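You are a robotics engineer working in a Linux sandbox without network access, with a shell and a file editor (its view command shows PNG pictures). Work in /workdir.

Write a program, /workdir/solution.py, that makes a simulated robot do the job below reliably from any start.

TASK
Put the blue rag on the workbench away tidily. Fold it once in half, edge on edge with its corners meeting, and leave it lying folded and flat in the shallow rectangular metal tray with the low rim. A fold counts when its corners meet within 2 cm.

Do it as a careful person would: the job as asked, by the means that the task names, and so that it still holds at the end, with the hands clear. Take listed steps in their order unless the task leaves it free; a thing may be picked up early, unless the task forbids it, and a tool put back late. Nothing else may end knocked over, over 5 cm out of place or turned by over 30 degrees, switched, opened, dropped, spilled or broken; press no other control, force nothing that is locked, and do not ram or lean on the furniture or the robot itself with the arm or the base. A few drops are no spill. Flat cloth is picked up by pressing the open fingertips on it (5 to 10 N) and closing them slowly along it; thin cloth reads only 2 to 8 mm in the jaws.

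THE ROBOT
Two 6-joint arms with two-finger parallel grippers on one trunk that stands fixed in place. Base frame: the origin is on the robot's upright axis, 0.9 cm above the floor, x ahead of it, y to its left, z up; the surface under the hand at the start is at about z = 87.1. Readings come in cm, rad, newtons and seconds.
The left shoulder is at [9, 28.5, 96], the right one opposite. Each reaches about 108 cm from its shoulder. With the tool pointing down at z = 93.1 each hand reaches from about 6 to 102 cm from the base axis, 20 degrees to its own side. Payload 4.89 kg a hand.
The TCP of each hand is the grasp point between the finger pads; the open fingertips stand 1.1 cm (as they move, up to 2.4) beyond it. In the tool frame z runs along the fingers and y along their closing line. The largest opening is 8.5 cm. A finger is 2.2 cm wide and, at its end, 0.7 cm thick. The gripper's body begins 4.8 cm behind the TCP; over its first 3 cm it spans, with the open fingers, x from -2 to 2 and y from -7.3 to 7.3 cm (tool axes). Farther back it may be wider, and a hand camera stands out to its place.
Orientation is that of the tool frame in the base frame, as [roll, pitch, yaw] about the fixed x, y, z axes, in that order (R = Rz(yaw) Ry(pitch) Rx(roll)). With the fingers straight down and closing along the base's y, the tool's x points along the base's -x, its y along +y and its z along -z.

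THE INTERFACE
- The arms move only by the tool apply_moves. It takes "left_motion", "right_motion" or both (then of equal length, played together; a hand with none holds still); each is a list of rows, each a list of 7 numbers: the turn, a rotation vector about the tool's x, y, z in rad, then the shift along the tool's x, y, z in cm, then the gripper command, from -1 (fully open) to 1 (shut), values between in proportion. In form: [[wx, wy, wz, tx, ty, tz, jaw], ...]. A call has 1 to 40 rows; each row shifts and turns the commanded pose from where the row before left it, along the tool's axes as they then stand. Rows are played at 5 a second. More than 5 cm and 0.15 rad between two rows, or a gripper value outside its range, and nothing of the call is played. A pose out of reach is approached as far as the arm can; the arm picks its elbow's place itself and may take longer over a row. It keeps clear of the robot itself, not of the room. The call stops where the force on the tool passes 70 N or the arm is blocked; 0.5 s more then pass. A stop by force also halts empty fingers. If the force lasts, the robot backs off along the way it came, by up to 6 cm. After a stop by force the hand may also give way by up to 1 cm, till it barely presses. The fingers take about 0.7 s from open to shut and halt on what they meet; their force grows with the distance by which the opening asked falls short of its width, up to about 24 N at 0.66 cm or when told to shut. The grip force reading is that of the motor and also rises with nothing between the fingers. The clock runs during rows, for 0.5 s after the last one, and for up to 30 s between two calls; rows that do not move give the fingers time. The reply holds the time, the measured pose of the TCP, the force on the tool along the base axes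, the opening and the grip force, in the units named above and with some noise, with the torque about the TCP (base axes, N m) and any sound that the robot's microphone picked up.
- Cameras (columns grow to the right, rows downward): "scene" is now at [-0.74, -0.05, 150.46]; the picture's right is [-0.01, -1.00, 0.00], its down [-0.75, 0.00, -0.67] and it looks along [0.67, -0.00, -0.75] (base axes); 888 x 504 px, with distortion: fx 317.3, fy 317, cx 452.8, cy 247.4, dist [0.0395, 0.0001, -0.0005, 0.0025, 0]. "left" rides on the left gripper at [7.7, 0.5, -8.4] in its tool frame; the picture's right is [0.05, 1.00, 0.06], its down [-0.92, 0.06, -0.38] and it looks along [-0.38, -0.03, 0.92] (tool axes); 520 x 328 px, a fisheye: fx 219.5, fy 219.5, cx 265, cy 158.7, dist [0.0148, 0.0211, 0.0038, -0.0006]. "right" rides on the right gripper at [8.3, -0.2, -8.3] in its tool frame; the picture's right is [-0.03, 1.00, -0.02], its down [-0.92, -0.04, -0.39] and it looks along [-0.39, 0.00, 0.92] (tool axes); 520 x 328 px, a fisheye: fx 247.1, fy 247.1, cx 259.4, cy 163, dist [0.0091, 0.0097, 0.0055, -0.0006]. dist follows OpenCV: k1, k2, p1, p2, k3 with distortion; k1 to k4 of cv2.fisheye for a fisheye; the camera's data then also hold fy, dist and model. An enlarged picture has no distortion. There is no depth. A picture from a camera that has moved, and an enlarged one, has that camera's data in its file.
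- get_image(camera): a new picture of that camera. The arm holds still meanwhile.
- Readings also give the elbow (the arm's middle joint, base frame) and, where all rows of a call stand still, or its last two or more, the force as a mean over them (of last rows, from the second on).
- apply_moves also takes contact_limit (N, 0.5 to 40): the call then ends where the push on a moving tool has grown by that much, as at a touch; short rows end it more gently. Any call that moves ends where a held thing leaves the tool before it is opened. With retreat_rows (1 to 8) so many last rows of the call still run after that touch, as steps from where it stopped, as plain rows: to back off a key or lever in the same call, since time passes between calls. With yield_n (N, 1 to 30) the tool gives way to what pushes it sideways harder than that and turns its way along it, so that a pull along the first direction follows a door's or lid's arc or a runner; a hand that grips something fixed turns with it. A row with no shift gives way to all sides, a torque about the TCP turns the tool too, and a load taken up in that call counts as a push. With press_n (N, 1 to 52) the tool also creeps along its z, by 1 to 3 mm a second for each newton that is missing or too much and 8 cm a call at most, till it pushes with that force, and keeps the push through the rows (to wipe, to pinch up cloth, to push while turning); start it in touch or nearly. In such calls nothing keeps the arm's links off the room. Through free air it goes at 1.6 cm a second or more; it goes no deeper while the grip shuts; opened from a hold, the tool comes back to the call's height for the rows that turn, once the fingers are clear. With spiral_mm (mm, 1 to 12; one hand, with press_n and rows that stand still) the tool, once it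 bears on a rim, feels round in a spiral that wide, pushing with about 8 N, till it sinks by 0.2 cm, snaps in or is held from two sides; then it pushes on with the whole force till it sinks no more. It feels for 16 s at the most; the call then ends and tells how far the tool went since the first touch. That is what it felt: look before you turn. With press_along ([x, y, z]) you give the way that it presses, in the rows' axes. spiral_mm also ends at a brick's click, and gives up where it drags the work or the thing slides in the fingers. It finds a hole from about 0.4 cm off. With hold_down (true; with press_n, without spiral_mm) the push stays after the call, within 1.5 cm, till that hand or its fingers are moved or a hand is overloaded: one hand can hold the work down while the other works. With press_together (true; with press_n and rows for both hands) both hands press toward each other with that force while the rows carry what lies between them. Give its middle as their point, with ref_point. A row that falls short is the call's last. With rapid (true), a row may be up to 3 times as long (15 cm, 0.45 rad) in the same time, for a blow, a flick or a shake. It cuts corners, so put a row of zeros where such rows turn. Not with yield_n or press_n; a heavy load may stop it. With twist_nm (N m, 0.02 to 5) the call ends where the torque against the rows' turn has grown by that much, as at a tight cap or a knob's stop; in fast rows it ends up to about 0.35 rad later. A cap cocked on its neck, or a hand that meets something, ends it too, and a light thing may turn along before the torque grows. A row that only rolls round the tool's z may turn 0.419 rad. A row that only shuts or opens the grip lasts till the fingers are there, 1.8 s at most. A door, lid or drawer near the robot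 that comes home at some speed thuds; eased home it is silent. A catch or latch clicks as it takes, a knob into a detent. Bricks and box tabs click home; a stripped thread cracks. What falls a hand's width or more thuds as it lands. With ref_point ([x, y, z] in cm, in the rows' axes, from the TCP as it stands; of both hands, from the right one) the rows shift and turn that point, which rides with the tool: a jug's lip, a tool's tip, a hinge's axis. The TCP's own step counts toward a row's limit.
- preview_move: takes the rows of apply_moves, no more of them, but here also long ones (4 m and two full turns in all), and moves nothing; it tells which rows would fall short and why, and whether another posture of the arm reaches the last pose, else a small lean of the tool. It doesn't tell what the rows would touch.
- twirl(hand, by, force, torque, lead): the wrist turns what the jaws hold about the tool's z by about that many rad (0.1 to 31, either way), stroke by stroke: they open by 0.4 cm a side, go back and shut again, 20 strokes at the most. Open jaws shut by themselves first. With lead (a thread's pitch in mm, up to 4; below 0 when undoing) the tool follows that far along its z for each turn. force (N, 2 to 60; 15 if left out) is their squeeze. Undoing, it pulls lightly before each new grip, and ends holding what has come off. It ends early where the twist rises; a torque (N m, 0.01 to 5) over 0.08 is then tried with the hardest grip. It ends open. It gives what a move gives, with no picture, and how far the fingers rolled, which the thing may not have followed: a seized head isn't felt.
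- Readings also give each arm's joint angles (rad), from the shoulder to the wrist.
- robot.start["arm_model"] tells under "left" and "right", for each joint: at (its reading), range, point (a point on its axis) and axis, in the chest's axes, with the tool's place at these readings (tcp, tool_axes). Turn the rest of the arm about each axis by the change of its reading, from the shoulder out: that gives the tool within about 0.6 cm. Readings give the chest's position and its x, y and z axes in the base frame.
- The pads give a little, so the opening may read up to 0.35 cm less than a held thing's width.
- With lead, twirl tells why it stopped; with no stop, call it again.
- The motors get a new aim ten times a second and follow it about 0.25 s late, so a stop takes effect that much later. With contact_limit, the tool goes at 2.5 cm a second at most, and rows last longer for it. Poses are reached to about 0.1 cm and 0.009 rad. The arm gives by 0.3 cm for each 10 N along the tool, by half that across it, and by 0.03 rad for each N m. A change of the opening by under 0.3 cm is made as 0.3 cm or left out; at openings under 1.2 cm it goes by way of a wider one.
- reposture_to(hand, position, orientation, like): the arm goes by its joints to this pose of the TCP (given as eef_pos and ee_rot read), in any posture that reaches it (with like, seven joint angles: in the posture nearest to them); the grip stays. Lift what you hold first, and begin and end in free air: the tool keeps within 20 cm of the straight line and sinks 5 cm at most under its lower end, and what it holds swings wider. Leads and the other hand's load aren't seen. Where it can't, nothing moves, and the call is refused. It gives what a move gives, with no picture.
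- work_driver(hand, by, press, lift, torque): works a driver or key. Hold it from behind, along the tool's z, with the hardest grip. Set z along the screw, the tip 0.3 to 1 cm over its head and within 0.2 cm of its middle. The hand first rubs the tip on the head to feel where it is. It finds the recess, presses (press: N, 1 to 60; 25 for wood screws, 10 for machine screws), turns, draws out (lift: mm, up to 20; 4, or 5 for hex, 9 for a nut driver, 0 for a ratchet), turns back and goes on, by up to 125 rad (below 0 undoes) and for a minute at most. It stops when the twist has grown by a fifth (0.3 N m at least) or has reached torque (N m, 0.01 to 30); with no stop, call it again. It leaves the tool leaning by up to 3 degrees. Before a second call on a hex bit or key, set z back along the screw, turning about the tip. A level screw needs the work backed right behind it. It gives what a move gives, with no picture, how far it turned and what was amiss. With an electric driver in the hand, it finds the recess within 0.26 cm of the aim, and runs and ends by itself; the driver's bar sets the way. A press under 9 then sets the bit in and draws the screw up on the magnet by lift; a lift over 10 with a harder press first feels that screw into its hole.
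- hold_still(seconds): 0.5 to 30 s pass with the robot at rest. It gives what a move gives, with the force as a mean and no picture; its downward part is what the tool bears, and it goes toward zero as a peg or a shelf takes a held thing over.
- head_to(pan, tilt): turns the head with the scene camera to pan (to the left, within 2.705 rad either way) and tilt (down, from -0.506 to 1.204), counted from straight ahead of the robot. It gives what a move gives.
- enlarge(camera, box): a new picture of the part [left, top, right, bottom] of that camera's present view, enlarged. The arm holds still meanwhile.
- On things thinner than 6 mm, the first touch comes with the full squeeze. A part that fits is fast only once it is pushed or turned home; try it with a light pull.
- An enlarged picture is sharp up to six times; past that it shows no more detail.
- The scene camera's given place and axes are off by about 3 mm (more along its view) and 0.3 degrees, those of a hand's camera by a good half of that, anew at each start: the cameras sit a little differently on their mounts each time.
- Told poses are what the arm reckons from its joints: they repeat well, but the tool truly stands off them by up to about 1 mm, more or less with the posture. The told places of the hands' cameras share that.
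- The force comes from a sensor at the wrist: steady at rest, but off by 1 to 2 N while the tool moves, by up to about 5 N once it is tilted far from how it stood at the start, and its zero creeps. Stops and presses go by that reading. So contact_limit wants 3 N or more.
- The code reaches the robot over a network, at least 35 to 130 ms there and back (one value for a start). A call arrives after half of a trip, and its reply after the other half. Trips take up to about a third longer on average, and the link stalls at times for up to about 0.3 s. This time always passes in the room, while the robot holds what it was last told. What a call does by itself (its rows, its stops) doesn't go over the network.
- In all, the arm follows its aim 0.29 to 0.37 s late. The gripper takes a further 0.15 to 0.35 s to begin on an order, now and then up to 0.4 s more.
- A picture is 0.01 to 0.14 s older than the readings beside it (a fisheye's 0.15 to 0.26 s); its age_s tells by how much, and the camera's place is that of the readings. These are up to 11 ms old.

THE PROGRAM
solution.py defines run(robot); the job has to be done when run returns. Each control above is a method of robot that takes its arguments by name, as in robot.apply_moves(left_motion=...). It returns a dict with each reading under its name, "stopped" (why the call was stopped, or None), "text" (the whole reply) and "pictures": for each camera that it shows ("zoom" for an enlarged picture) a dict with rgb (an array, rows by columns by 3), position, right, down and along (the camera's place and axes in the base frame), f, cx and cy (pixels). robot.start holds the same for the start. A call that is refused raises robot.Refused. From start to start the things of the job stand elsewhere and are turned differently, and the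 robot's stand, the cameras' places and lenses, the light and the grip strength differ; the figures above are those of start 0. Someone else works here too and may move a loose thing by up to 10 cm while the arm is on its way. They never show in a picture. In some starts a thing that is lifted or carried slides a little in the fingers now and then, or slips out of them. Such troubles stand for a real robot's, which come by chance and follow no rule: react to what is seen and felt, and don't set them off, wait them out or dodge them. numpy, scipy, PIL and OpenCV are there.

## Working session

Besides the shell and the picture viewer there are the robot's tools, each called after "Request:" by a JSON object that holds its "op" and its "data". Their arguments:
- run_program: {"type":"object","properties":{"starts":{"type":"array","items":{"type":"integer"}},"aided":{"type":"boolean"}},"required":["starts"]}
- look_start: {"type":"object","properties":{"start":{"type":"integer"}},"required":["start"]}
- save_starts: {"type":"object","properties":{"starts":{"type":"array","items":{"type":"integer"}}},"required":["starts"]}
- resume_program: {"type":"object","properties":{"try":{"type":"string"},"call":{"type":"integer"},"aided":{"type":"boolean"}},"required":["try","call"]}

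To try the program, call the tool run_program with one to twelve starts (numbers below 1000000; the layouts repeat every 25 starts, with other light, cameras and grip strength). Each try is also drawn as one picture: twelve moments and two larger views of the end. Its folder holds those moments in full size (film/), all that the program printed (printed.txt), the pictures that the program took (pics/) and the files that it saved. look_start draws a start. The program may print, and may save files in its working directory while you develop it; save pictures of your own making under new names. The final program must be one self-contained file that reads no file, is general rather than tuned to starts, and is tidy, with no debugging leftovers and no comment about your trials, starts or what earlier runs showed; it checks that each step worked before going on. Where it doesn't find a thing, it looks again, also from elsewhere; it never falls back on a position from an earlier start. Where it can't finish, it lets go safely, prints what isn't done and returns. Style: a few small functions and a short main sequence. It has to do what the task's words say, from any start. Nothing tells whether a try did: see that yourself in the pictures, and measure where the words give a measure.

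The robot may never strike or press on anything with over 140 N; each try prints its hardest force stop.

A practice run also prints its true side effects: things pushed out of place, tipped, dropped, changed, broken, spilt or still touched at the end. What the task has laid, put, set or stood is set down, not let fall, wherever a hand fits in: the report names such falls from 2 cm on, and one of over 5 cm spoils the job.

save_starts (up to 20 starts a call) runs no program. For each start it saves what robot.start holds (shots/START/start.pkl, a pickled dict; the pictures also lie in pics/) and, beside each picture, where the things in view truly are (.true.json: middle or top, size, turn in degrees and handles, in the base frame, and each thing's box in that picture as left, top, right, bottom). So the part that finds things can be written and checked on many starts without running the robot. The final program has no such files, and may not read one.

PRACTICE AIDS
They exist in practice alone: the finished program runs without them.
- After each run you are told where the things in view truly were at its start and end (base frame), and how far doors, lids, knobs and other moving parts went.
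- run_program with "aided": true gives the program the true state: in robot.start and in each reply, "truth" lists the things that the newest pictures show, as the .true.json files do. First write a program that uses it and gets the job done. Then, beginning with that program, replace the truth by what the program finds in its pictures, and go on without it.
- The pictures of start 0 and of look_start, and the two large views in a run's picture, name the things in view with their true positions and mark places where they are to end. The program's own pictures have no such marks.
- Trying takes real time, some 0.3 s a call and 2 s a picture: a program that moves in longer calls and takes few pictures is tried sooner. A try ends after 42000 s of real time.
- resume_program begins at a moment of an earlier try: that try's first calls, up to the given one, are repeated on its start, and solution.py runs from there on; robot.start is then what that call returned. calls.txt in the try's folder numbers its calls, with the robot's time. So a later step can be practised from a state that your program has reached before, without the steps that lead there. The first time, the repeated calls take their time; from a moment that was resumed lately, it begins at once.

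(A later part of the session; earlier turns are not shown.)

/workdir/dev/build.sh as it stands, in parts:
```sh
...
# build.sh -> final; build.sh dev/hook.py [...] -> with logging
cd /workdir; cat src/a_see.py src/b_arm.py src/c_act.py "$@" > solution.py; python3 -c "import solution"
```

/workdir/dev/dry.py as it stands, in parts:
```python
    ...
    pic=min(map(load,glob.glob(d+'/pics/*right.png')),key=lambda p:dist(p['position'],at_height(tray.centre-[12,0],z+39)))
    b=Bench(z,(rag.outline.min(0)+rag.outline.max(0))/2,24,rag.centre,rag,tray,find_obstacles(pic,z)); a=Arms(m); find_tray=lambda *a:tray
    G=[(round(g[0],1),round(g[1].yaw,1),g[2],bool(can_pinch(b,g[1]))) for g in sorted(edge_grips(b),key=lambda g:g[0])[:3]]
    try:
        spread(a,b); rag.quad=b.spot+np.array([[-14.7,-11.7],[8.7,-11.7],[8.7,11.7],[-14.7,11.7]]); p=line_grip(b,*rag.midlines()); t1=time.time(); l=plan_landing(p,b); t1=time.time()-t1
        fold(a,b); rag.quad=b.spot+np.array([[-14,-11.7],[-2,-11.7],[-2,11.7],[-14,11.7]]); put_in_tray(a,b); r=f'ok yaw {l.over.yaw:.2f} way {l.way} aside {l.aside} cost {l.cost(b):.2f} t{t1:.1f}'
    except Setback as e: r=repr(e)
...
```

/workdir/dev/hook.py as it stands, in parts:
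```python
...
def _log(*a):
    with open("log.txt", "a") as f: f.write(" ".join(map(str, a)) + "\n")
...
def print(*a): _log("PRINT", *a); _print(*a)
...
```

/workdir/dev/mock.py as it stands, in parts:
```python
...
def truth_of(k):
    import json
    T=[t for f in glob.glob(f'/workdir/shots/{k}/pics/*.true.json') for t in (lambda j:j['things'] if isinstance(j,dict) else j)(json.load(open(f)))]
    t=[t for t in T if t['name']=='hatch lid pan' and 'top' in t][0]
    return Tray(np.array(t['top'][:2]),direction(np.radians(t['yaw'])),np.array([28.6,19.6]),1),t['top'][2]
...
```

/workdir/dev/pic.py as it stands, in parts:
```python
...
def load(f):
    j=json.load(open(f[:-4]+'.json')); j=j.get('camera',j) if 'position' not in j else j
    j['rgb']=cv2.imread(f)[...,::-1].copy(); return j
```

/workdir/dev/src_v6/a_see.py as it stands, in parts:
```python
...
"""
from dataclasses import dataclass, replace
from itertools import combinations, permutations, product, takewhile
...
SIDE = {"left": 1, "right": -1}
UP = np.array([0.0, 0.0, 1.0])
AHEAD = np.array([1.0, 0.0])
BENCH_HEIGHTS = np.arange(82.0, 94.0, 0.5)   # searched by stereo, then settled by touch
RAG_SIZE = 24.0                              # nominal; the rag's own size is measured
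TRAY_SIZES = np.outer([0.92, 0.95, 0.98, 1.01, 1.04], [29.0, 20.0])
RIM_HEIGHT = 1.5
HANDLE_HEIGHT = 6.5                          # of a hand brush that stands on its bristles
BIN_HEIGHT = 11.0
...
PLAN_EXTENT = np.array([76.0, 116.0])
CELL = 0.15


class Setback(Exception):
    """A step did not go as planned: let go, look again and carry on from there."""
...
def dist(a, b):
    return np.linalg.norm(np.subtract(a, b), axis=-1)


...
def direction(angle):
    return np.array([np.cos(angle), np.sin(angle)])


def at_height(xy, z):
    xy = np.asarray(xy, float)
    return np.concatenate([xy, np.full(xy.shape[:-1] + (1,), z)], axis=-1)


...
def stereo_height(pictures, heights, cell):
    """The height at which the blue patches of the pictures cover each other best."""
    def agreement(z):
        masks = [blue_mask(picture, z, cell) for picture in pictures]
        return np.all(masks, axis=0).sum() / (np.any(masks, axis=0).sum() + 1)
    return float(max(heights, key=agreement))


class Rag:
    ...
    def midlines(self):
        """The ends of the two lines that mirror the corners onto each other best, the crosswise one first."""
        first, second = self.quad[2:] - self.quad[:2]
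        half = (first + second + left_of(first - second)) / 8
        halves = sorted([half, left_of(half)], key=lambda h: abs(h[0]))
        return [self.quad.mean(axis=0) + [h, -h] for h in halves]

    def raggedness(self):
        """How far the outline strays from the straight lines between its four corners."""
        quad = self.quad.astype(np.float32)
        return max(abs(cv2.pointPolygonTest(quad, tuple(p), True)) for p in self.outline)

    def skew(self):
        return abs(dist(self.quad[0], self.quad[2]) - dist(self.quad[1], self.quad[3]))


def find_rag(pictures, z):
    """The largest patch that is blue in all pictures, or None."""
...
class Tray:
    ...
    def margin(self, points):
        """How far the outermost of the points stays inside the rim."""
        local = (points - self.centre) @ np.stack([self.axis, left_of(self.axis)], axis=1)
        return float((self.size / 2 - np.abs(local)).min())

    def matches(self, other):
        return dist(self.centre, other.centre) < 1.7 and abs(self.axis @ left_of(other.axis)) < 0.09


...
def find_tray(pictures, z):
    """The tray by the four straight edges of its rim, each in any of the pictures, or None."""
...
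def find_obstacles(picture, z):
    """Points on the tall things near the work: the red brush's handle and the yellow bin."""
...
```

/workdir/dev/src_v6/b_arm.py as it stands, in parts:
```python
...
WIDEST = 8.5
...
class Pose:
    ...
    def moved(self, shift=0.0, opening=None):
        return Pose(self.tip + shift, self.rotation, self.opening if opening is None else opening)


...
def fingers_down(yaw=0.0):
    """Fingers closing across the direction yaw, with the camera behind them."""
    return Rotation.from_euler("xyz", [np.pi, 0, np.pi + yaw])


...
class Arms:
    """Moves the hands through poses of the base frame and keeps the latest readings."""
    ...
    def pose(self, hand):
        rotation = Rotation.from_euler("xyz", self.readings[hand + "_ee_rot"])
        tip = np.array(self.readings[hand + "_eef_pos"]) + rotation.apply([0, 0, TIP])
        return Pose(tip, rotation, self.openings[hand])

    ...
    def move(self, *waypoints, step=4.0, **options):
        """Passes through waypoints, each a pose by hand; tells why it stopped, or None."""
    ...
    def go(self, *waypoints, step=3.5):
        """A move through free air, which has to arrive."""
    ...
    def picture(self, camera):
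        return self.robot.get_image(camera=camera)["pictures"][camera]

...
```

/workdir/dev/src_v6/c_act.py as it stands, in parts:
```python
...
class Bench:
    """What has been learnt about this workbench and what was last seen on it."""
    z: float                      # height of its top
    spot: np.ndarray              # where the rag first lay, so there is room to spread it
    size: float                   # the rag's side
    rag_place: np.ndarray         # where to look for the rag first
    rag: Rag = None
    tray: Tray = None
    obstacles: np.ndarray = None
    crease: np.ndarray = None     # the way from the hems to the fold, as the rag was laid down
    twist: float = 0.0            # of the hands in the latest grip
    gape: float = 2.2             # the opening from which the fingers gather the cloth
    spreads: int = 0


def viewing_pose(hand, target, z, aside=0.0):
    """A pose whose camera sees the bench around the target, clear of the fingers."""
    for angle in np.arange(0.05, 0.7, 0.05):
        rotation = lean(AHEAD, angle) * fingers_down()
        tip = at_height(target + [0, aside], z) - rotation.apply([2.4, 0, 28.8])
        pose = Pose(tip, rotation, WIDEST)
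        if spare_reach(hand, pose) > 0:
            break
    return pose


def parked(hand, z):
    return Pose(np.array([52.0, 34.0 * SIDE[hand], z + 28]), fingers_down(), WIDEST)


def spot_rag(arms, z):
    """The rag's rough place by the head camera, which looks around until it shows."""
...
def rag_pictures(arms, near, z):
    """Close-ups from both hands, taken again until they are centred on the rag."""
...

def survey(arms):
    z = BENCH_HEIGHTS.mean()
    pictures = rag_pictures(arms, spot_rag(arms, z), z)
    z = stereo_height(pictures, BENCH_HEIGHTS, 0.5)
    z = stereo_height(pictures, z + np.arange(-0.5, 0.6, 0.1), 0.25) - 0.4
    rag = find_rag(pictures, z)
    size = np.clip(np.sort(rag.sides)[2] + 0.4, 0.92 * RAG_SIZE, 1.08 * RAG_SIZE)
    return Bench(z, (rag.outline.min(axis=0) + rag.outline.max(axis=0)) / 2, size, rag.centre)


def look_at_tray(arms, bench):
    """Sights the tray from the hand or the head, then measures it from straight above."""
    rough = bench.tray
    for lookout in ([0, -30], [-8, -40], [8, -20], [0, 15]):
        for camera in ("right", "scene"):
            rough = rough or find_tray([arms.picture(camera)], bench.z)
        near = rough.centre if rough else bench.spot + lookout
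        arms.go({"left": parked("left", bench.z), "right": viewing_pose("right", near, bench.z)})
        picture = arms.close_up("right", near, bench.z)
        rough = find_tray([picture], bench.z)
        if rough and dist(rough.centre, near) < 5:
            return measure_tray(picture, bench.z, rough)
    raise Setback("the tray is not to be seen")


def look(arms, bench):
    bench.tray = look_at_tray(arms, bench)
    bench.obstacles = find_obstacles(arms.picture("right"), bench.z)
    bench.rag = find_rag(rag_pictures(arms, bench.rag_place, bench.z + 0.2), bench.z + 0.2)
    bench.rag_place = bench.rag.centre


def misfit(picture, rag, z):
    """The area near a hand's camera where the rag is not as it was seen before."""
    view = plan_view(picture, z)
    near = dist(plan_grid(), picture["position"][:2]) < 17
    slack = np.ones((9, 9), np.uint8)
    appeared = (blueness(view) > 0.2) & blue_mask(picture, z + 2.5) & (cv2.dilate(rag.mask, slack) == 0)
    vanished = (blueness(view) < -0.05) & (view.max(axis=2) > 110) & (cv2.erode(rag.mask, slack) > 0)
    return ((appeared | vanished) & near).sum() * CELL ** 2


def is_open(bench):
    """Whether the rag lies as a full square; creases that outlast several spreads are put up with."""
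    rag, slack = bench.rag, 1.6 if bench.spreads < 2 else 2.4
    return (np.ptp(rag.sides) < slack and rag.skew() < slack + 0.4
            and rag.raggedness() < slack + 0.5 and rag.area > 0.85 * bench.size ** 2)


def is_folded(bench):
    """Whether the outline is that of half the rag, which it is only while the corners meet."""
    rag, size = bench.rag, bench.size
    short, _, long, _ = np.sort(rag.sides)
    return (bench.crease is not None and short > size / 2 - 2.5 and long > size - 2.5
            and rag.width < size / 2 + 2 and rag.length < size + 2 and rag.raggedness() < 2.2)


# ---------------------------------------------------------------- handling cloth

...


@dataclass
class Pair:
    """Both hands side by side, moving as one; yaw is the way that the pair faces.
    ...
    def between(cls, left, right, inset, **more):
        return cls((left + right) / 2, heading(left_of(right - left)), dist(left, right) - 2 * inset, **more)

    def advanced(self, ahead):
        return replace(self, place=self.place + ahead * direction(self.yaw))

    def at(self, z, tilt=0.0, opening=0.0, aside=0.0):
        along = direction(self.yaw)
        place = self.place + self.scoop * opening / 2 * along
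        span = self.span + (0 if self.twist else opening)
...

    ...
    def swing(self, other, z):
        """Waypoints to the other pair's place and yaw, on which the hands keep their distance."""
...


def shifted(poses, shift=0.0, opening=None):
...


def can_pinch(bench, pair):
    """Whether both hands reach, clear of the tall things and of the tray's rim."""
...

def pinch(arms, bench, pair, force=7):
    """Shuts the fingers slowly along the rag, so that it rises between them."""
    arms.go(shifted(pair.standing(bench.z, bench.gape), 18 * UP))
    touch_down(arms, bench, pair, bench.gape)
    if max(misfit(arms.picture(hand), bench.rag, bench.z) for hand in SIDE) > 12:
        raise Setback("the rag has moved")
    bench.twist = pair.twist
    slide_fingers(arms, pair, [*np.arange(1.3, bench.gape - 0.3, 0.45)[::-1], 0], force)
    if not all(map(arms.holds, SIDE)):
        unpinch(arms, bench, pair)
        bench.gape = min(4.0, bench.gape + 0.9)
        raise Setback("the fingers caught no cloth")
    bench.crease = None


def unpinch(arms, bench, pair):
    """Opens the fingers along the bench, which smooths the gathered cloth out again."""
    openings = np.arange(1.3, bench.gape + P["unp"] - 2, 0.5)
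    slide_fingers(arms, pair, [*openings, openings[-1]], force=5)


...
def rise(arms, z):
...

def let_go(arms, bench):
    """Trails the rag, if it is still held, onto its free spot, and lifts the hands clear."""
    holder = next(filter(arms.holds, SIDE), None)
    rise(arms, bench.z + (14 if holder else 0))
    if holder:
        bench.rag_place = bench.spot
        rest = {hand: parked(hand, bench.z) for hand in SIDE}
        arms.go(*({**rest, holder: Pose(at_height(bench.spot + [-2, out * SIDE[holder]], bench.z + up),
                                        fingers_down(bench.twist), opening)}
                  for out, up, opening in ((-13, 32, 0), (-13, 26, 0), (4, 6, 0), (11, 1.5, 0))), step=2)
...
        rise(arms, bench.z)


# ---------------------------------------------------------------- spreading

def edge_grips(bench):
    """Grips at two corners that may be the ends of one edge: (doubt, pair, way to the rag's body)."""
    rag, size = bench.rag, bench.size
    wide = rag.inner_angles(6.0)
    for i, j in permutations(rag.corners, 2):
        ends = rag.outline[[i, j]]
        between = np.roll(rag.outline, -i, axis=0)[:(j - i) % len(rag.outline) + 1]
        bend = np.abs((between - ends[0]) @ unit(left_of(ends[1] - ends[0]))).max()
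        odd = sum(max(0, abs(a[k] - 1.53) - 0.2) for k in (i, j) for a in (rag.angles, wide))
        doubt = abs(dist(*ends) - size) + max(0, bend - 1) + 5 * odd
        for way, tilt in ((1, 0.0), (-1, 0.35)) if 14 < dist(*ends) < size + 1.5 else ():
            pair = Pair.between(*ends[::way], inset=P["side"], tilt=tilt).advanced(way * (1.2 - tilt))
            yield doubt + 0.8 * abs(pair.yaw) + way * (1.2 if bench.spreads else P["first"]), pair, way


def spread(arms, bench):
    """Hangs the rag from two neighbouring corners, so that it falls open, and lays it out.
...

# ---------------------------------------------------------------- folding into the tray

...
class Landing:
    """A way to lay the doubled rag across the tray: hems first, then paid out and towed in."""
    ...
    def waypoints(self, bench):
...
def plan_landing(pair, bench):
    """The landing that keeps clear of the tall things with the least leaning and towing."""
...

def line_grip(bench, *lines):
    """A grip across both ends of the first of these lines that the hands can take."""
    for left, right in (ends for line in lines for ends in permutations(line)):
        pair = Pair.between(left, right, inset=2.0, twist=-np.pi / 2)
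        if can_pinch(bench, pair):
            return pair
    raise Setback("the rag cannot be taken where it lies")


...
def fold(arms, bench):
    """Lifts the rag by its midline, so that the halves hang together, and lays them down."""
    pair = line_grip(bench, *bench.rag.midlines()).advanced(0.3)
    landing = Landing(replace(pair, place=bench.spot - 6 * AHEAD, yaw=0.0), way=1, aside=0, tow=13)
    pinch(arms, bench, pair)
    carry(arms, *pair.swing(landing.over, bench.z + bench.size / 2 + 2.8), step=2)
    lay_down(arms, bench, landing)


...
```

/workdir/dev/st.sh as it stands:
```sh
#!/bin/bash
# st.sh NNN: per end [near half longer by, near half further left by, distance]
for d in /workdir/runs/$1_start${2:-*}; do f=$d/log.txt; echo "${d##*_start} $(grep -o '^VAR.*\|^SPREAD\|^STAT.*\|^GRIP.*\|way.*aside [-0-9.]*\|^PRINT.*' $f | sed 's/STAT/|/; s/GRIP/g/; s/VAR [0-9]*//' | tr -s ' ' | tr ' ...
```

View /workdir/dev/s.png

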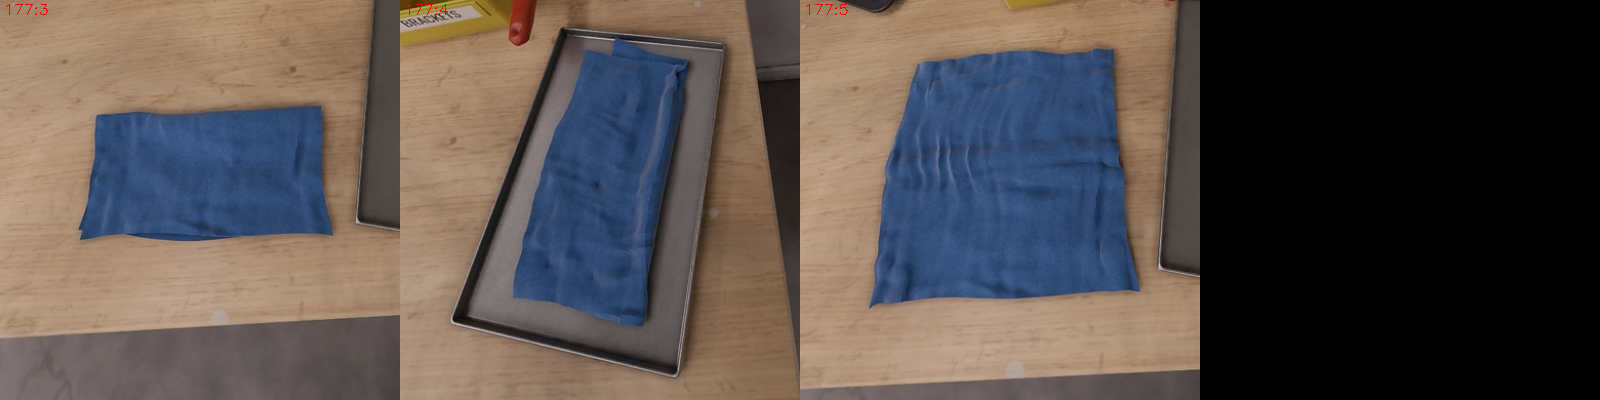

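```bash
cd /workdir && cat > dev/t9.py <<'E'
exec(open('dev/mock.py').read())
rows=[];S=[]
for d in sorted(glob.glob('runs/01[345689]_*')+glob.glob('runs/02[02-9]_*')+glob.glob('runs/03*')):
    k=int(d.split('start')[1])%25
    if k>12: continue
    z=truth_of(k)[1]+.1; size=None
    for n,(p,near,_,seen) in enumerate(pickle.load(open(d+'/looks.pkl','rb'))):
        if not seen or not n: continue
        r=find_rag(p,z); C=np.array(eval(seen)); e=dist(C,np.roll(C,-1,0)); g=min(e[::2],e[1::2],key=sum).max()
        if r.area>505 and r.raggedness()<2.2: size=r; S.append([r.area**.5,r.sides.mean(),r.length,(r.length+r.width)/2,np.sort(r.sides)[2]])
        elif g<7 and size: rows.append((g,d[5:8]+'/'+d.split('start')[1]+':'+str(n),r.length,r.width,r.raggedness(),r.area,*np.sort(r.sides),r.skew()))
S=np.array(S); print('size',len(S),S.mean(0).round(2).tolist(),S.std(0).round(2).tolist(),np.ptp(S,0))
rows.sort(); A=np.array([r[2:] for r in rows if r[0]<1.45]); print(len(A),'good: len wid rag area sides skew'); print(np.percentile(A,[0,5,50,95,100],axis=0))
for r in rows:
    if r[0]>1.65: print(round(r[0],1),r[1],np.array(r[2:]))
E
python3 dev/t9.py
```

```text
size 62 [23.39, 23.2, 24.52, 24.35, 23.33] [0.21, 0.27, 0.23, 0.21, 0.23] [0.9 1.2 1.  1.  1.1]
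69 good: len wid rag area sides skew
[[ 23.7  11.5   0.4 254.5  10.5  10.8  21.9  22.6   0. ]
 [ 23.9  11.7   0.5 261.   10.7  11.2  22.5  23.2   0.3]
 [ 24.6  12.3   0.8 273.9  11.2  11.5  23.4  23.8   1. ]
 [ 25.2  12.9   1.2 292.7  11.6  12.   23.8  24.3   1.6]
 [ 25.8  13.1   1.5 300.   11.8  12.4  24.   24.7   1.8]]
1.7 013/30:3 [ 24.5  12.5   1.3 272.3  11.3  11.6  22.1  23.1   0.6]
1.7 019/161:3 [ 24.3  12.8   0.9 282.   11.2  11.5  23.4  23.9   0.4]
1.8 014/50:3 [ 24.5  11.9   0.5 270.6  11.4  11.4  23.4  23.7   1.4]
1.8 018/133:3 [ 24.8  13.4   0.9 301.6  12.1  12.5  23.8  24.    0. ]
1.9 018/131:3 [ 24.2  13.2   0.9 290.1  11.9  12.3  22.6  23.1   0.8]
1.9 019/154:4 [ 24.7  13.    0.9 287.8  11.7  12.   23.5  24.    1.1]
2.1 019/153:3 [ 25.3  13.4   0.9 304.6  12.3  12.3  24.   24.1   0.1]
2.4 018/126:3 [ 25.   13.3   0.9 297.9  11.8  12.3  23.6  23.9   1.5]
2.5 016/53:3 [ 23.4  11.5   1.1 243.    9.1  10.   22.1  22.6   0.1]
2.8 016/86:2 [ 25.9  13.2   1.6 307.4  11.3  11.9  23.8  24.2   0.3]
3.2 016/53:2 [ 24.6  11.3   1.4 247.9   8.5  10.4  23.5  23.7   0.3]
3.7 022/177:4 [ 26.   13.    2.1 293.4  12.   12.   23.4  23.5   0.2]
4.1 018/125:3 [ 24.9  13.4   1.  301.7  11.6  13.   23.2  23.7   0.3]
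6.2 016/79:3 [ 23.6  14.1   1.8 229.3   3.8  13.1  22.7  22.9   0.1]
6.2 016/53:4 [ 23.7  11.4   1.3 237.4   8.5  10.   21.8  22.7   0.4]
6.3 016/79:4 [ 25.   12.8   2.7 227.7  11.6  12.2  14.5  23.4   6. ]
6.4 016/79:5 [ 24.5  13.2   2.4 233.6   5.7  12.4  20.9  22.2   0.2]
6.7 016/79:8 [ 24.7  13.4   2.9 248.3  12.2  12.8  14.   22.    5.1]
6.7 016/79:6 [ 24.7  13.3   2.7 241.3  12.4  12.6  13.5  23.    5.6]
6.8 016/79:7 [ 24.3  13.2   2.5 236.8  11.9  12.2  14.3  22.5   5. ]
```

```bash
cd /workdir && python3 - <<'E'
c=open('src/c_act.py').read(); a=open('src/a_see.py').read()
def rep(s,o,n):
    assert s.count(o)==1,(o,s.count(o)); return s.replace(o,n)
def swap(s,i,j,n):
    i=s.index(i); j=s.index(j,i) if j else len(s); return s[:i]+n+s[j:]
c=swap(c,'    z: float                      # height','def viewing_pose','''    z: float = BENCH_HEIGHTS.mean()   # height of its top
    spot: np.ndarray = None           # where the rag first lay, so there is room to work on it
    size: float = RAG_SIZE            # the rag's side
    rag_place: np.ndarray = None      # where to look for the rag first
    views: list = None                # the latest close-ups of the rag
    rag: Rag = None
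    tray: Tray = None
    obstacles: np.ndarray = None
    crease: np.ndarray = None         # the way from the hems to the fold, as the rag was laid down
    twist: float = 0.0                # of the hands in the latest grip
    gape: float = 2.2                 # the opening from which the fingers gather the cloth
    spreads: int = 0
    folds: int = 0


''')
c=swap(c,'def survey(arms):','def look_at_tray','''def survey(arms, bench):
    """Finds the rag for the first time, and from it the bench's height."""
    pictures = rag_pictures(arms, spot_rag(arms, bench.z), bench.z)
    z = stereo_height(pictures, BENCH_HEIGHTS, 0.5)
    bench.z = stereo_height(pictures, z + np.arange(-0.5, 0.6, 0.1), 0.25) - 0.4
    rag = find_rag(pictures, bench.z)
    bench.size = np.clip(np.sort(rag.sides)[2] + 0.5, 0.92 * RAG_SIZE, 1.08 * RAG_SIZE)
    bench.spot = bench.rag_place = (rag.outline.min(axis=0) + rag.outline.max(axis=0)) / 2


''')
c=swap(c,'def look(arms, bench):','def misfit','''def look(arms, bench):
    if bench.spot is None:
        survey(arms, bench)
    bench.tray = look_at_tray(arms, bench)
    bench.obstacles = find_obstacles(arms.picture("right"), bench.z)
    bench.views = rag_pictures(arms, bench.rag_place, bench.z + CLOTH)
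    bench.rag = find_rag(bench.views, bench.z + CLOTH)
    bench.rag_place = bench.rag.centre


''')
a=rep(a,'RIM_HEIGHT = 1.5\n','CLOTH = 0.2                                  # its thickness\nRIM_HEIGHT = 1.5\n')
a=rep(a,'TRAY_SIZES = np.outer([0.92, 0.95, 0.98, 1.01, 1.04], [29.0, 20.0])\nCLOTH = 0.2                                  # its thickness\n','CLOTH = 0.2                                  # its thickness\nTRAY_SIZES = np.outer([0.92, 0.95, 0.98, 1.01, 1.04], [29.0, 20.0])\n')
a=rep(a,'from dataclasses','from contextlib import suppress\nfrom dataclasses')
c=swap(c,'def is_folded','# ---------------------------------------------------------------- handling','''def is_folded(bench):
    """Whether the outline is that of half the rag, which it is only while the corners meet."""
    rag, size, slack = bench.rag, bench.size, 1.25 if bench.folds < 3 else 1.8
    short, _, long, _ = np.sort(rag.sides)
    return (bench.crease is not None and rag.raggedness() < slack + 0.5
            and size / 2 - slack - 1 < short and rag.width < size / 2 + slack
            and size - slack - 1.4 < long and rag.length < size + slack + 0.8)


def is_put_away(bench):
    return is_folded(bench) and bench.tray.margin(bench.rag.outline) > -0.3


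''')
c=rep(c,'P = dict(side=3.0, bite=1.0, f1=7, f2=9, unp=3.3, first=-0.35)','P = dict(bite=0.7, stilt=0.12)')
c=rep(c,'bench.gape + P["unp"] - 2','bench.gape + 1.3'); c=rep(c,'P["side"]','2.9'); c=rep(c,'P["first"]','-0.35')
c=rep(c,'pair, force=7):','pair):'); c=rep(c,'0.45)[::-1], 0], force)','0.45)[::-1], 0], force=7)')
c=swap(c,'def let_go','# ---------------------------------------------------------------- spreading','''def trail_down(arms, bench, holder):
    """Draws the rag that hangs from one hand out along its free spot, and leaves it there."""
    rise(arms, bench.z + 14)
    bench.rag_place = bench.spot
    rest = {hand: parked(hand, bench.z) for hand in SIDE}
    arms.go(*({**rest, holder: Pose(at_height(bench.spot + [-2, out * SIDE[holder]], bench.z + up),
                                    fingers_down(bench.twist), 0)}
              for out, up in ((-13, 32), (-13, 26), (4, 6), (11, 1.5))), step=2)
    arms.go({holder: arms.pose(holder).moved(opening=bench.gape)})


def let_go(arms, bench):
    """Sets the rag down, if it is still held, and lifts the open hands clear."""
    with suppress(Setback, StopIteration):
        trail_down(arms, bench, next(filter(arms.holds, SIDE)))
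    with suppress(Setback):
        arms.move(shifted(arms.poses(), UP, opening=4.0))
        rise(arms, bench.z)


''')
c=rep(c,'- folding into the tray','- folding and putting away')
c=swap(c,'def line_grip',None,'''def bench_landing(pair, bench):
    """A landing on the rag's free spot, with the hems drawn in over the bench's front edge."""
    return Landing(replace(pair, place=bench.spot - bench.size / 4 * AHEAD, yaw=0.0), way=1, aside=0, tow=13)


def line_grip(bench, lines):
    """A grip across both ends of the first of these lines that the hands can take, or None."""
    pairs = (Pair.between(*ends, inset, twist=-np.pi / 2)
             for inset in (2.0, 3.5) for line in lines for ends in permutations(line))
    return next((pair for pair in pairs if can_pinch(bench, pair)), None)


def approach(arms, bench, pair, landing):
    """Brings the hanging rag to where its landing begins; returns the pair as it stands there."""
    start = np.mean([pose.tip for pose in landing.waypoints(bench)[0].values()], axis=0)
    there = replace(landing.over, place=start[:2])
    carry(arms, *pair.swing(there, start[2]), step=2)
    return there


def lay_down(arms, bench, landing, pat=False):
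    """Lands the doubled rag, lets go of its crease and, if asked, pats that flat."""
    carry(arms, *landing.waypoints(bench))
    bench.rag_place, bench.crease = landing.over.place, landing.way * direction(landing.over.yaw)
    poses, on = arms.poses(), at_height(bench.crease, 0)
    arms.go(shifted(poses, 0.3 * on + 0.6 * UP, bench.gape))
    arms.go(shifted(poses, 1.3 * on + 4 * UP, bench.gape), step=1.8)
    if pat:
        arms.go(shifted(poses, 4 * UP))
        arms.move(shifted(poses, -0.8 * UP), step=0.4, contact_limit=3)
    rise(arms, bench.z)
    arms.go(replace(landing.over, place=bench.spot, yaw=0.0).at(bench.z + 25, opening=WIDEST))


def fold(arms, bench):
    """Lifts the rag by its midline, so that the halves hang together, and lays them on the bench."""
    pair = line_grip(bench, bench.rag.midlines())
    if not pair:
        return spread(arms, bench)
    pair = pair.advanced(0.3)   # the upper half gets the little extra that the next grip takes from it
    pinch(arms, bench, pair)
    bench.size = np.sqrt(find_rag(bench.views, bench.z + CLOTH).area) + 0.6
    landing = bench_landing(pair, bench)
    approach(arms, bench, pair, landing)
    lay_down(arms, bench, landing)
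    bench.folds, bench.spreads = bench.folds + 1, 0


def put_in_tray(arms, bench):
    """Carries the folded rag by its crease to the tray, which it follows if that has moved."""
    quad, crease = bench.rag.quad, bench.crease
    pair = line_grip(bench, [quad[np.argsort(quad @ crease)[2:]] - P["bite"] * crease])
    if not pair:
        return spread(arms, bench)
    landing = plan_landing(pair, bench)
    outward = np.sign(crease @ direction(pair.yaw))
    pinch(arms, bench, replace(pair, scoop=outward, tilt=-P["stilt"] * outward))
    for looks_left in (2, 1, 0):
        pair = approach(arms, bench, pair, landing)
        tray = looks_left and glimpse_tray(arms, bench.z)
        if not tray or tray.matches(bench.tray):
            break
        bench.tray = tray
        landing = plan_landing(pair, bench)
    lay_down(arms, bench, landing, pat=True)


# ---------------------------------------------------------------- the job

def run(robot):
    arms, bench = Arms(robot), Bench()
    for steps_left in range(MOST_STEPS, -1, -1):
        try:
            look(arms, bench)
            if is_put_away(bench):
                print("The rag lies folded in the tray.")
                return
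            if steps_left:
                step = put_in_tray if is_folded(bench) else fold if is_open(bench) else spread
                step(arms, bench)
        except (Setback, robot.Refused) as setback:
            print("Setback:", setback)
            let_go(arms, bench)
    print("Not done: the rag is", "folded but not in the tray." if bench.rag and is_folded(bench)
          else "not lying folded in the tray.")
''')
c=rep(c,'def look(arms, bench):','''def glimpse_tray(arms, z):
    """The tray as the hands see it from where they are, if need be with the head's help; or None."""
    pictures = [arms.picture(hand) for hand in SIDE]
    return find_tray(pictures, z) or find_tray([*pictures, arms.picture("scene")], z)


def look(arms, bench):''')
a=rep(a,'CELL = 0.15\n','CELL = 0.15\n\nMOST_STEPS = 16\n')
open('src/c_act.py','w').write(c); open('src/a_see.py','w').write(a)
d=open('dev/dry.py').read()
d=rep(d,'rag.centre,rag,tray','rag.centre,L[1][0],rag,tray'); d=rep(d,'*rag.midlines()','rag.midlines()'); d=rep(d,'fold(a,b);','fold(a,b); b.size=24;')
d=rep(d,"put_in_tray(a,b);","put_in_tray(a,b); a.openings['left']=0; let_go(a,b);")
open('dev/dry.py','w').write(d)
E
cat > dev/var.py <<'E'

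VAR = {0: dict(slip=("fold", "left")), 1: dict(slip=("put_in_tray", "right")), 5: dict(slip=("spread", "right")),
       3: dict(tray=[0, -9]), 6: dict(tray=[-9, 0]), 9: dict(tray=[3, 8]), 11: dict(tray=[-7, 6], rag=[-3, 2])}
_carry, _look2, _done = carry, look, set()
def carry(arms, *w, **k):
    import inspect
    _carry(arms, *w, **k)
    if P.get("slip") and "slip" not in _done and P["slip"][0] in [f.function for f in inspect.stack()]:
        _done.add("slip"); h = P["slip"][1]; _log("PRINT simulated slip")
        arms.move({h: arms.pose(h).moved(UP, 2)}); arms.move({h: arms.pose(h).moved(UP, 0)}); raise Setback("slip")
def look(arms, bench):
    _look2(arms, bench)
    if P.get("tray") and "tray" not in _done and is_folded(bench):
        _done.add("tray"); bench.tray.centre = bench.tray.centre + P["tray"]
    if P.get("rag") and "rag" not in _done:
        _done.add("rag"); bench.rag = find_rag([{**p, "position": np.add(p["position"], [*P["rag"], 0])} for p in bench.views], bench.z)
E
dev/build.sh dev/hook.py dev/var.py; python3 dev/dry.py | cut -c1-3,85-
```

```text
0 1 ok yaw 1.52 way -1 aside 6.0 cost 1.04 t1.8 369 -0.1 0.5 4.7
2 1] ok yaw 1.38 way -1 aside 6.0 cost 0.96 t1.9 356 -0.0 0.5 4.9
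3 9ok yaw 1.62 way -1 aside 4.5 cost 0.88 t2.0 369 -0.3 0.5 5.2
4 2)] ok yaw 1.69 way -1 aside 4.5 cost 1.16 t2.3 363 -0.1 0.5 5.8
5 1 ok yaw -0.17 way 1 aside 0.0 cost 0.49 t1.6 355 -0.0 0.5 4.1
6 1 ok yaw 0.28 way 1 aside 0.0 cost 0.48 t1.9 360 -0.0 0.52 4.8
7 1 ok yaw 1.62 way -1 aside 1.5 cost 0.69 t2.1 370 -0.2 0.5 5.2
10 ] ok yaw 1.69 way -1 aside 3.0 cost 1.14 t1.9 373 -0.3 0.61 5.3
1 1)] ok yaw 1.40 way -1 aside 4.5 cost 1.09 t2.2 359 -0.1 0.5 5.3
8 8ok yaw 1.75 way -1 aside 4.5 cost 0.98 t2.4 372 -0.2 0.56 6.1
12 e)] ok yaw 1.17 way -1 aside 0.0 cost 0.22 t1.3 385 -0.2 0.43 3.4
```

```bash
cd /workdir; cp dev/var.py dev/var_disturb.py
```

```text
(no output)
```

Request:
{"op": "run_program", "data": {"starts": [200,201,205,203,206,209,211], "aided": true}}

```text
start 200: the program ran to its end; ended at 683 s after 439 calls; force stops 0; side effects: rag has a corner folded over; picture: runs/023_start200/film.png
truly, at the start (base frame, cm): blue rag middle [72.2, 10.3, 87.1], its own corners [[61.4, -3.4, 87.1], [85.2, -0.8, 87.2], [82.7, 23.3, 87.1], [58.9, 20.6, 87.2]], 100% lying open; hatch lid pan top [75.8, -22.5, 87.2], turned -3.0 degrees; rough welded bracket middle [59.8, 48.4, 87.7], turned 4.0 degrees; sander switch middle [77.8, 54.8, 91.3], turned to -0.0 degrees (shut 0.0, open 36.0); sanding disc middle [88.3, 56.2, 99.6], turned to 0.0 degrees (shut 0.0, open 360.0); hatch lid pan middle [75.8, -22.5, 87.9], turned -3.0 degrees; rough welded bracket middle [66.5, 67.4, 87.7], turned 44.0 degrees; parts scale tare button middle [89.2, 21.2, 89.0], slid to -0.0 (shut 0.0, open 0.2)
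truly, at the end (base frame, cm): blue rag middle [75.8, 8.2, 87.7], its own corners [[72.4, 3.6, 88.4], [77.8, 1.3, 91.1], [62.5, 12.5, 88.0], [81.6, 20.7, 87.8]], 45% lying open; hatch lid pan top [75.8, -22.5, 87.2], turned -3.0 degrees; parts scale tare button middle [89.2, 21.2, 89.0], slid to -0.0 (shut 0.0, open 0.2); hatch lid pan middle [75.8, -22.5, 87.9], turned -3.0 degrees; parts scale middle [97.9, 26.6, 88.0], turned -91.0 degrees; parts bin middle [100.4, 1.1, 93.3], turned -90.0 degrees; hand brush middle [99.7, -14.1, 90.9], turned 7.0 degrees; sanding disc middle [88.3, 56.2, 99.6], turned to 0.0 degrees (shut 0.0, open 360.0); sander switch middle [77.8, 54.8, 91.3], turned to -0.0 degrees (shut 0.0, open 36.0); rough welded bracket middle [59.8, 48.4, 87.7], turned 4.0 degrees
truly, parts that move: sander switch turns from 0 (shut) to 36 (open) degrees: -0 at the start, -0 to -0 on the way, -0 at the end; sanding disc turns from 0 (shut) to 360 (open) degrees: 0 at the start, 0 to 0 on the way, 0 at the end; parts scale tare button slides from 0 (shut) to 2 (open) mm: -0 at the start, -0 to -0 on the way, -0 at the end; right workbench drawer slides from 0 (shut) to 385 (open) mm: 0 at the start, 0 to 0 on the way, 0 at the end
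Setback: slip
Setback: the fingers caught no cloth
Not done: the rag is not lying folded in the tray.

start 201: the program ran to its end; ended at 627 s after 427 calls; force stops 0; side effects: none; picture: runs/023_start201/film.png
truly, at the start (base frame, cm): blue rag middle [73.1, -4.6, 88.0], its own corners [[60.1, -16.3, 88.0], [83.9, -17.7, 88.0], [85.6, 6.4, 88.0], [61.7, 7.8, 88.1]], 100% lying open; hatch lid pan top [70.7, -35.1, 88.1], turned -10.0 degrees; rough welded bracket middle [66.9, 36.2, 88.6], turned -19.0 degrees; rough welded bracket middle [77.5, 45.0, 88.6], turned 5.0 degrees; sander switch middle [86.2, 38.3, 92.2], turned to -0.0 degrees (shut 0.0, open 36.0); hatch lid pan middle [70.7, -35.1, 88.7], turned -10.0 degrees; sanding disc middle [96.8, 37.9, 100.4], turned to 0.0 degrees (shut 0.0, open 360.0); parts scale tare button middle [98.2, 0.2, 89.8], slid to -0.0 (shut 0.0, open 0.2)
truly, at the end (base frame, cm): blue rag middle [60.2, -4.9, 88.6], its own corners [[69.8, -12.2, 88.0], [61.2, -13.4, 88.2], [60.6, 4.7, 89.5], [58.8, 4.3, 89.2]], 37% lying open; hatch lid pan top [70.7, -35.1, 88.1], turned -10.0 degrees; hatch lid pan middle [70.7, -35.1, 88.7], turned -10.0 degrees; rough welded bracket middle [66.9, 36.2, 88.6], turned -19.0 degrees
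truly, parts that move: sander switch turns from 0 (shut) to 36 (open) degrees: -0 at the start, -0 to -0 on the way, -0 at the end; sanding disc turns from 0 (shut) to 360 (open) degrees: 0 at the start, 0 to 0 on the way, 0 at the end; parts scale tare button slides from 0 (shut) to 2 (open) mm: -0 at the start, -0 to -0 on the way, -0 at the end; right workbench drawer slides from 0 (shut) to 385 (open) mm: 0 at the start, 0 to 0 on the way, 0 at the end
Setback: stopped in row 25 (left hand): the held thing left the tool; the commanded pose is now the measured one
Not done: the rag is not lying folded in the tray.

start 205: the program ran to its end; ended at 692 s after 432 calls; force stops 0; side effects: none; picture: runs/023_start205/film.png
truly, at the start (base frame, cm): blue rag middle [75.7, 1.4, 88.6], its own corners [[65.4, -12.8, 88.5], [77.9, 4.0, 89.5], [87.2, 12.9, 88.5], [63.4, 11.3, 88.6]], 85% lying open; hatch lid pan top [68.8, -31.9, 88.6], turned 80.0 degrees; hatch lid pan middle [68.8, -31.9, 89.2], turned 80.0 degrees; rough welded bracket middle [70.3, 39.2, 89.1], turned 55.0 degrees; rough welded bracket middle [65.8, 56.3, 89.1], turned 47.0 degrees
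truly, at the end (base frame, cm): blue rag middle [80.0, 0.0, 88.9], its own corners [[79.0, 13.9, 88.5], [80.2, -5.7, 89.5], [74.8, -13.4, 88.7], [71.8, 9.1, 89.8]], 57% lying open; hatch lid pan top [68.8, -31.9, 88.6], turned 80.0 degrees; parts scale tare button middle [98.4, 7.8, 90.3], slid to -0.0 (shut 0.0, open 0.2); hatch lid pan middle [68.8, -31.9, 89.2], turned 80.0 degrees; parts bin middle [104.6, -6.7, 94.7], turned -90.0 degrees; hand brush middle [102.5, -23.8, 92.3], turned 5.0 degrees; rough welded bracket middle [70.3, 39.2, 89.1], turned 55.0 degrees; parts scale middle [104.9, 15.7, 89.3], turned -71.0 degrees; sanding disc middle [94.1, 45.9, 100.9], turned to 0.0 degrees (shut 0.0, open 360.0); sander switch middle [83.6, 44.9, 92.7], turned to -0.0 degrees (shut 0.0, open 36.0)
truly, parts that move: parts scale tare button slides from 0 (shut) to 2 (open) mm: -0 at the start, -0 to -0 on the way, -0 at the end; sanding disc turns from 0 (shut) to 360 (open) degrees: 0 at the start, 0 to 0 on the way, 0 at the end; sander switch turns from 0 (shut) to 36 (open) degrees: -0 at the start, -0 to -0 on the way, -0 at the end; right workbench drawer slides from 0 (shut) to 385 (open) mm: 0 at the start, 0 to 0 on the way, 0 at the end
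Setback: slip
Not done: the rag is not lying folded in the tray.

start 203: the program ran to its end; ended at 114 s after 70 calls; force stops 0; side effects: none; picture: runs/023_start203/film.png
truly, at the start (base frame, cm): blue rag middle [74.3, 13.7, 89.0], its own corners [[63.7, -0.2, 89.0], [87.4, 2.9, 89.1], [84.5, 26.9, 89.0], [60.8, 23.7, 89.1]], 100% lying open; hatch lid pan top [78.0, -17.4, 89.1], turned 3.0 degrees; rough welded bracket middle [67.9, 53.4, 89.6], turned -12.0 degrees; sander switch middle [79.0, 58.3, 93.2], turned to -0.0 degrees (shut 0.0, open 36.0); rough welded bracket middle [66.8, 67.5, 89.6], turned 13.0 degrees; sanding disc middle [89.4, 59.9, 101.5], turned to 0.0 degrees (shut 0.0, open 360.0); hatch lid pan middle [78.0, -17.4, 89.8], turned 3.0 degrees
truly, at the end (base frame, cm): blue rag middle [77.5, -17.4, 89.5], its own corners [[90.1, -11.2, 89.4], [89.3, -11.2, 89.6], [65.2, -12.4, 89.5], [65.9, -12.2, 89.4]], 52% lying open; hatch lid pan top [78.0, -17.4, 89.1], turned 3.0 degrees; hatch lid pan middle [78.0, -17.4, 89.8], turned 3.0 degrees; hand brush middle [102.0, -7.4, 92.8], turned 9.0 degrees
truly, parts that move: sander switch turns from 0 (shut) to 36 (open) degrees: -0 at the start, -0 to -0 on the way, -0 at the end; sanding disc turns from 0 (shut) to 360 (open) degrees: 0 at the start, 0 to 0 on the way, 0 at the end; parts scale tare button slides from 0 (shut) to 2 (open) mm: -0 at the start, -0 to -0 on the way, -0 at the end; right workbench drawer slides from 0 (shut) to 385 (open) mm: 0 at the start, 0 to 0 on the way, 0 at the end
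The rag lies folded in the tray.

start 206: the program ran to its end; ended at 111 s after 73 calls; force stops 0; side effects: none; picture: runs/023_start206/film.png
truly, at the start (base frame, cm): blue rag middle [79.9, 0.0, 89.0], its own corners [[67.8, -12.8, 89.0], [91.8, -12.3, 89.1], [91.5, 11.8, 89.0], [67.6, 11.4, 89.1]], 100% lying open; hatch lid pan top [76.1, -33.2, 89.1], turned -74.0 degrees; hatch lid pan middle [76.1, -33.2, 89.8], turned -74.0 degrees; rough welded bracket middle [75.7, 39.1, 89.6], turned 35.0 degrees; rough welded bracket middle [74.8, 56.8, 89.6], turned -11.0 degrees; sander switch middle [89.6, 43.7, 93.2], turned to -0.0 degrees (shut 0.0, open 36.0)
truly, at the end (base frame, cm): blue rag middle [75.0, -33.0, 89.5], its own corners [[72.8, -47.0, 89.5], [72.7, -46.0, 89.4], [67.0, -22.6, 89.8], [66.0, -23.8, 89.9]], 53% lying open; hatch lid pan top [76.1, -33.2, 89.1], turned -74.0 degrees; hatch lid pan middle [76.1, -33.2, 89.8], turned -74.0 degrees
truly, parts that move: sander switch turns from 0 (shut) to 36 (open) degrees: -0 at the start, -0 to -0 on the way, -0 at the end; parts scale tare button slides from 0 (shut) to 2 (open) mm: -0 at the start, -0 to -0 on the way, -0 at the end; sanding disc turns from 0 (shut) to 360 (open) degrees: 0 at the start, 0 to 0 on the way, 0 at the end; right workbench drawer slides from 0 (shut) to 385 (open) mm: 0 at the start, 0 to 0 on the way, 0 at the end
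The rag lies folded in the tray.

start 209: the program ran to its end; ended at 499 s after 318 calls; force stops 0; side effects: none; picture: runs/023_start209/film.png
truly, at the start (base frame, cm): blue rag middle [78.0, 1.3, 87.8], its own corners [[65.9, -11.3, 87.8], [89.8, -11.0, 87.8], [89.6, 13.2, 87.8], [65.7, 12.8, 87.8]], 100% lying open; hatch lid pan top [73.4, -28.9, 87.9], turned -79.0 degrees; hatch lid pan middle [73.4, -28.9, 88.5], turned -79.0 degrees; rough welded bracket middle [70.4, 36.5, 88.3], turned 64.0 degrees; rough welded bracket middle [79.5, 51.2, 88.3], turned -23.0 degrees
truly, at the end (base frame, cm): blue rag middle [65.5, 6.4, 88.0], its own corners [[55.0, -2.0, 85.7], [56.4, -3.4, 86.3], [64.9, 19.1, 88.0], [65.1, 19.8, 88.2]], 53% lying open; hatch lid pan top [73.4, -28.9, 87.9], turned -79.0 degrees; rough welded bracket middle [70.4, 36.5, 88.3], turned 64.0 degrees; hatch lid pan middle [73.4, -28.9, 88.5], turned -79.0 degrees; sander switch middle [87.8, 45.0, 92.0], turned to -0.0 degrees (shut 0.0, open 36.0)
truly, parts that move: parts scale tare button slides from 0 (shut) to 2 (open) mm: -0 at the start, -0 to -0 on the way, -0 at the end; sanding disc turns from 0 (shut) to 360 (open) degrees: 0 at the start, 0 to 0 on the way, 0 at the end; sander switch turns from 0 (shut) to 36 (open) degrees: -0 at the start, -0 to -0 on the way, -0 at the end; right workbench drawer slides from 0 (shut) to 385 (open) mm: 0 at the start, 0 to 0 on the way, 0 at the end
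Setback: the fingers caught no cloth
Setback: the fingers caught no cloth
Setback: the fingers caught no cloth
Setback: the fingers caught no cloth
Setback: the fingers caught no cloth
Setback: the fingers caught no cloth
Setback: the fingers caught no cloth
Setback: the fingers caught no cloth
Setback: the fingers caught no cloth
Setback: the fingers caught no cloth
Setback: the fingers caught no cloth
Setback: the fingers caught no cloth
Setback: the fingers caught no cloth
Setback: the fingers caught no cloth
Setback: the fingers caught no cloth
Not done: the rag is folded but not in the tray.

start 211: the program ran to its end; ended at 140 s after 90 calls; force stops 0; side effects: none; picture: runs/023_start211/film.png
truly, at the start (base frame, cm): blue rag middle [77.1, -0.1, 88.1], its own corners [[64.6, -12.4, 88.1], [88.5, -12.8, 88.1], [89.1, 11.4, 88.1], [65.2, 11.8, 88.1]], 100% lying open; hatch lid pan top [74.4, -27.6, 88.2], turned 6.0 degrees; hatch lid pan middle [74.4, -27.6, 88.8], turned 6.0 degrees; rough welded bracket middle [71.5, 41.5, 88.6], turned -2.0 degrees
truly, at the end (base frame, cm): blue rag middle [74.6, -26.5, 88.6], its own corners [[86.8, -19.7, 88.5], [86.0, -19.5, 88.7], [62.0, -22.2, 88.5], [62.8, -21.9, 88.5]], 52% lying open; hatch lid pan top [74.4, -27.6, 88.2], turned 6.0 degrees; hatch lid pan middle [74.4, -27.6, 88.8], turned 6.0 degrees; hand brush middle [101.7, -19.8, 91.9], turned 0.0 degrees
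truly, parts that move: parts scale tare button slides from 0 (shut) to 2 (open) mm: -0 at the start, -0 to -0 on the way, -0 at the end; sanding disc turns from 0 (shut) to 360 (open) degrees: 0 at the start, 0 to 0 on the way, 0 at the end; sander switch turns from 0 (shut) to 36 (open) degrees: -0 at the start, -0 to -0 on the way, -0 at the end; right workbench drawer slides from 0 (shut) to 385 (open) mm: 0 at the start, 0 to 0 on the way, 0 at the end
Setback: the rag has moved
The rag lies folded in the tray.
```

```bash
cd /workdir && dev/st.sh 023 | cut -c1-700
```

```text
200  {'slip': ('fold', 'left')} g 0.36 0.32 PRINT simulated slip PRINT Setback: slip SPREAD g 0.28 0.44 SPREAD g 0.2 0.68 SPREAD g 0.36 0.6 SPREAD g 0.16 0.52 SPREAD g 0.6 0.44 SPREAD PRINT Setback: the fingers caught no cloth SPREAD g 0.72 0.44 SPREAD g 0.08 0.6 SPREAD g 0.32 0.52 SPREAD g 0.28 0.24 SPREAD g 0.32 0.36 SPREAD g 0.36 0.44 SPREAD g 0.4 0.36 SPREAD g 0.36 0.44 SPREAD g 0.32 0.48 PRINT Not done: the rag is not lying folded in the tray.  box 19.9x18.9 rag1.1 margin -32.9 
201  {'slip': ('put_in_tray', 'right')} g 0.2 0.31 | L [ 0.7 -0.4 0.8] R [ 0.2 -0.5 0.6] h1.5 way -1 aside 4.5 g 0.17 0.17 PRINT Setback: stopped in row 25 (left hand): the held thing left the tool; the commanded pose is now the measured one SPREAD g 0.53 0.31 SPREAD g 0.48 0.17 SPREAD g 0.73 0.2 SPREAD g 0.64 0.25 SPREAD g 0.76 0.48 SPREAD g 0.59 0.36 SPREAD g 0.76 0.25 SPREAD g 0.56 0.31 SPREAD g 0.64 0.28 SPREAD g 0.59 0.28 SPREAD g 0.64 0.64 SPREAD g 0.73 0.48 SPREAD g 0.59 0.25 SPREAD g 0.64 0.53 PRINT Not done: the rag is not lying folded in the tray.  box 21.9x13.1 rag3.1 margin -28.8 
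203  {'tray': [0, -9]} g 0.35 0.25 | L [ 0.6 -0.4 0.7] R [ 0.3 -0.4 0.5] h1.3 way 1 aside 0.0 g 0.2 0.2 way -1 aside 4.5 way -1 aside 3.0 | L [ 0.2 -0.7 0.7] R [-0. -0.8 0.8] h0.9 PRINT The rag lies folded in the tray.  box 24.6x12.4 rag0.9 margin 1.7 
205  {'slip': ('spread', 'right')} SPREAD g 0.19 0.19 PRINT simulated slip PRINT Setback: slip SPREAD g 0.19 0.19 SPREAD g 0.19 0.16 g 0.16 0.16 | L [-0.6 1.3 1.5] R [0.7 0.5 0.9] h1.5 SPREAD g 0.16 0.29 SPREAD g 0.16 0.29 SPREAD g 0.16 0.32 SPREAD g 0.16 0.35 SPREAD g 0.16 0.29 SPREAD g 0.16 0.35 SPREAD g 0.16 0.4 SPREAD g 0.16 0.24 SPREAD g 0.16 0.24 SPREAD g 0.16 0.32 SPREAD g 0.19 0.24 SPREAD g 0.35 0.32 PRINT Not done: the rag is not lying folded in the tray.  box 27.2x14.0 rag3.2 margin -32.8 
206  {'tray': [-9, 0]} g 0.15 0.15 | L [ 0.6 -0.4 0.7] R [ 0.2 -0.5 0.6] h1.4 way 1 aside 0.0 g 0.15 0.15 way 1 aside 0.0 | L [ 1.3 -0.9 1.6] R [ 0.2 -1. 1. ] h1.1 PRINT The rag lies folded in the tray.  box 24.9x11.8 rag0.9 margin 1.4 
209  {'tray': [3, 8]} g 0.2 0.15 | L [0.7 0.6 1. ] R [2.4 0.6 2.5] h2.0 SPREAD PRINT Setback: the fingers caught no cloth | L [0.7 0.6 1. ] R [2.4 0.6 2.5] h2.0 way 1 aside 0.0 PRINT Setback: the fingers caught no cloth | L [0.3 0.6 0.7] R [1.9 0.5 2. ] h1.3 way 1 aside 0.0 PRINT Setback: the fingers caught no cloth | L [0.1 0.7 0.8] R [1.8 0.6 2. ] h1.3 way 1 aside 0.0 PRINT Setback: the fingers caught no cloth | L [0. 0.7 0.7] R [1.8 0.6 2.1] h1.3 way 1 aside 0.0 PRINT Setback: the fingers caught no cloth | L [0. 0.6 0.6] R [1.7 0.7 2. ] h1.3 way 1 aside 0.0 PRINT Setback: the fingers caught no cloth | L [-0.1 0.7 0.7] R [1.7 0.8 2.1] h1.3 way 1 aside 0.0 PRINT Setback: the fingers caught 
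211  {'tray': [-7, 6], 'rag': [-3, 2]} PRINT Setback: the rag has moved g 0.14 0.36 | L [ 0.8 -0.1 0.8] R [ 1.2 -0.1 1.2] h1.7 way -1 aside 0.0 g 0.11 0.11 way -1 aside 0.0 | L [ 0.2 -0.8 0.9] R [-0.3 -0.8 0.8] h1.0 PRINT The rag lies folded in the tray.  box 24.7x12.9 rag1.0 margin 1.1 
```

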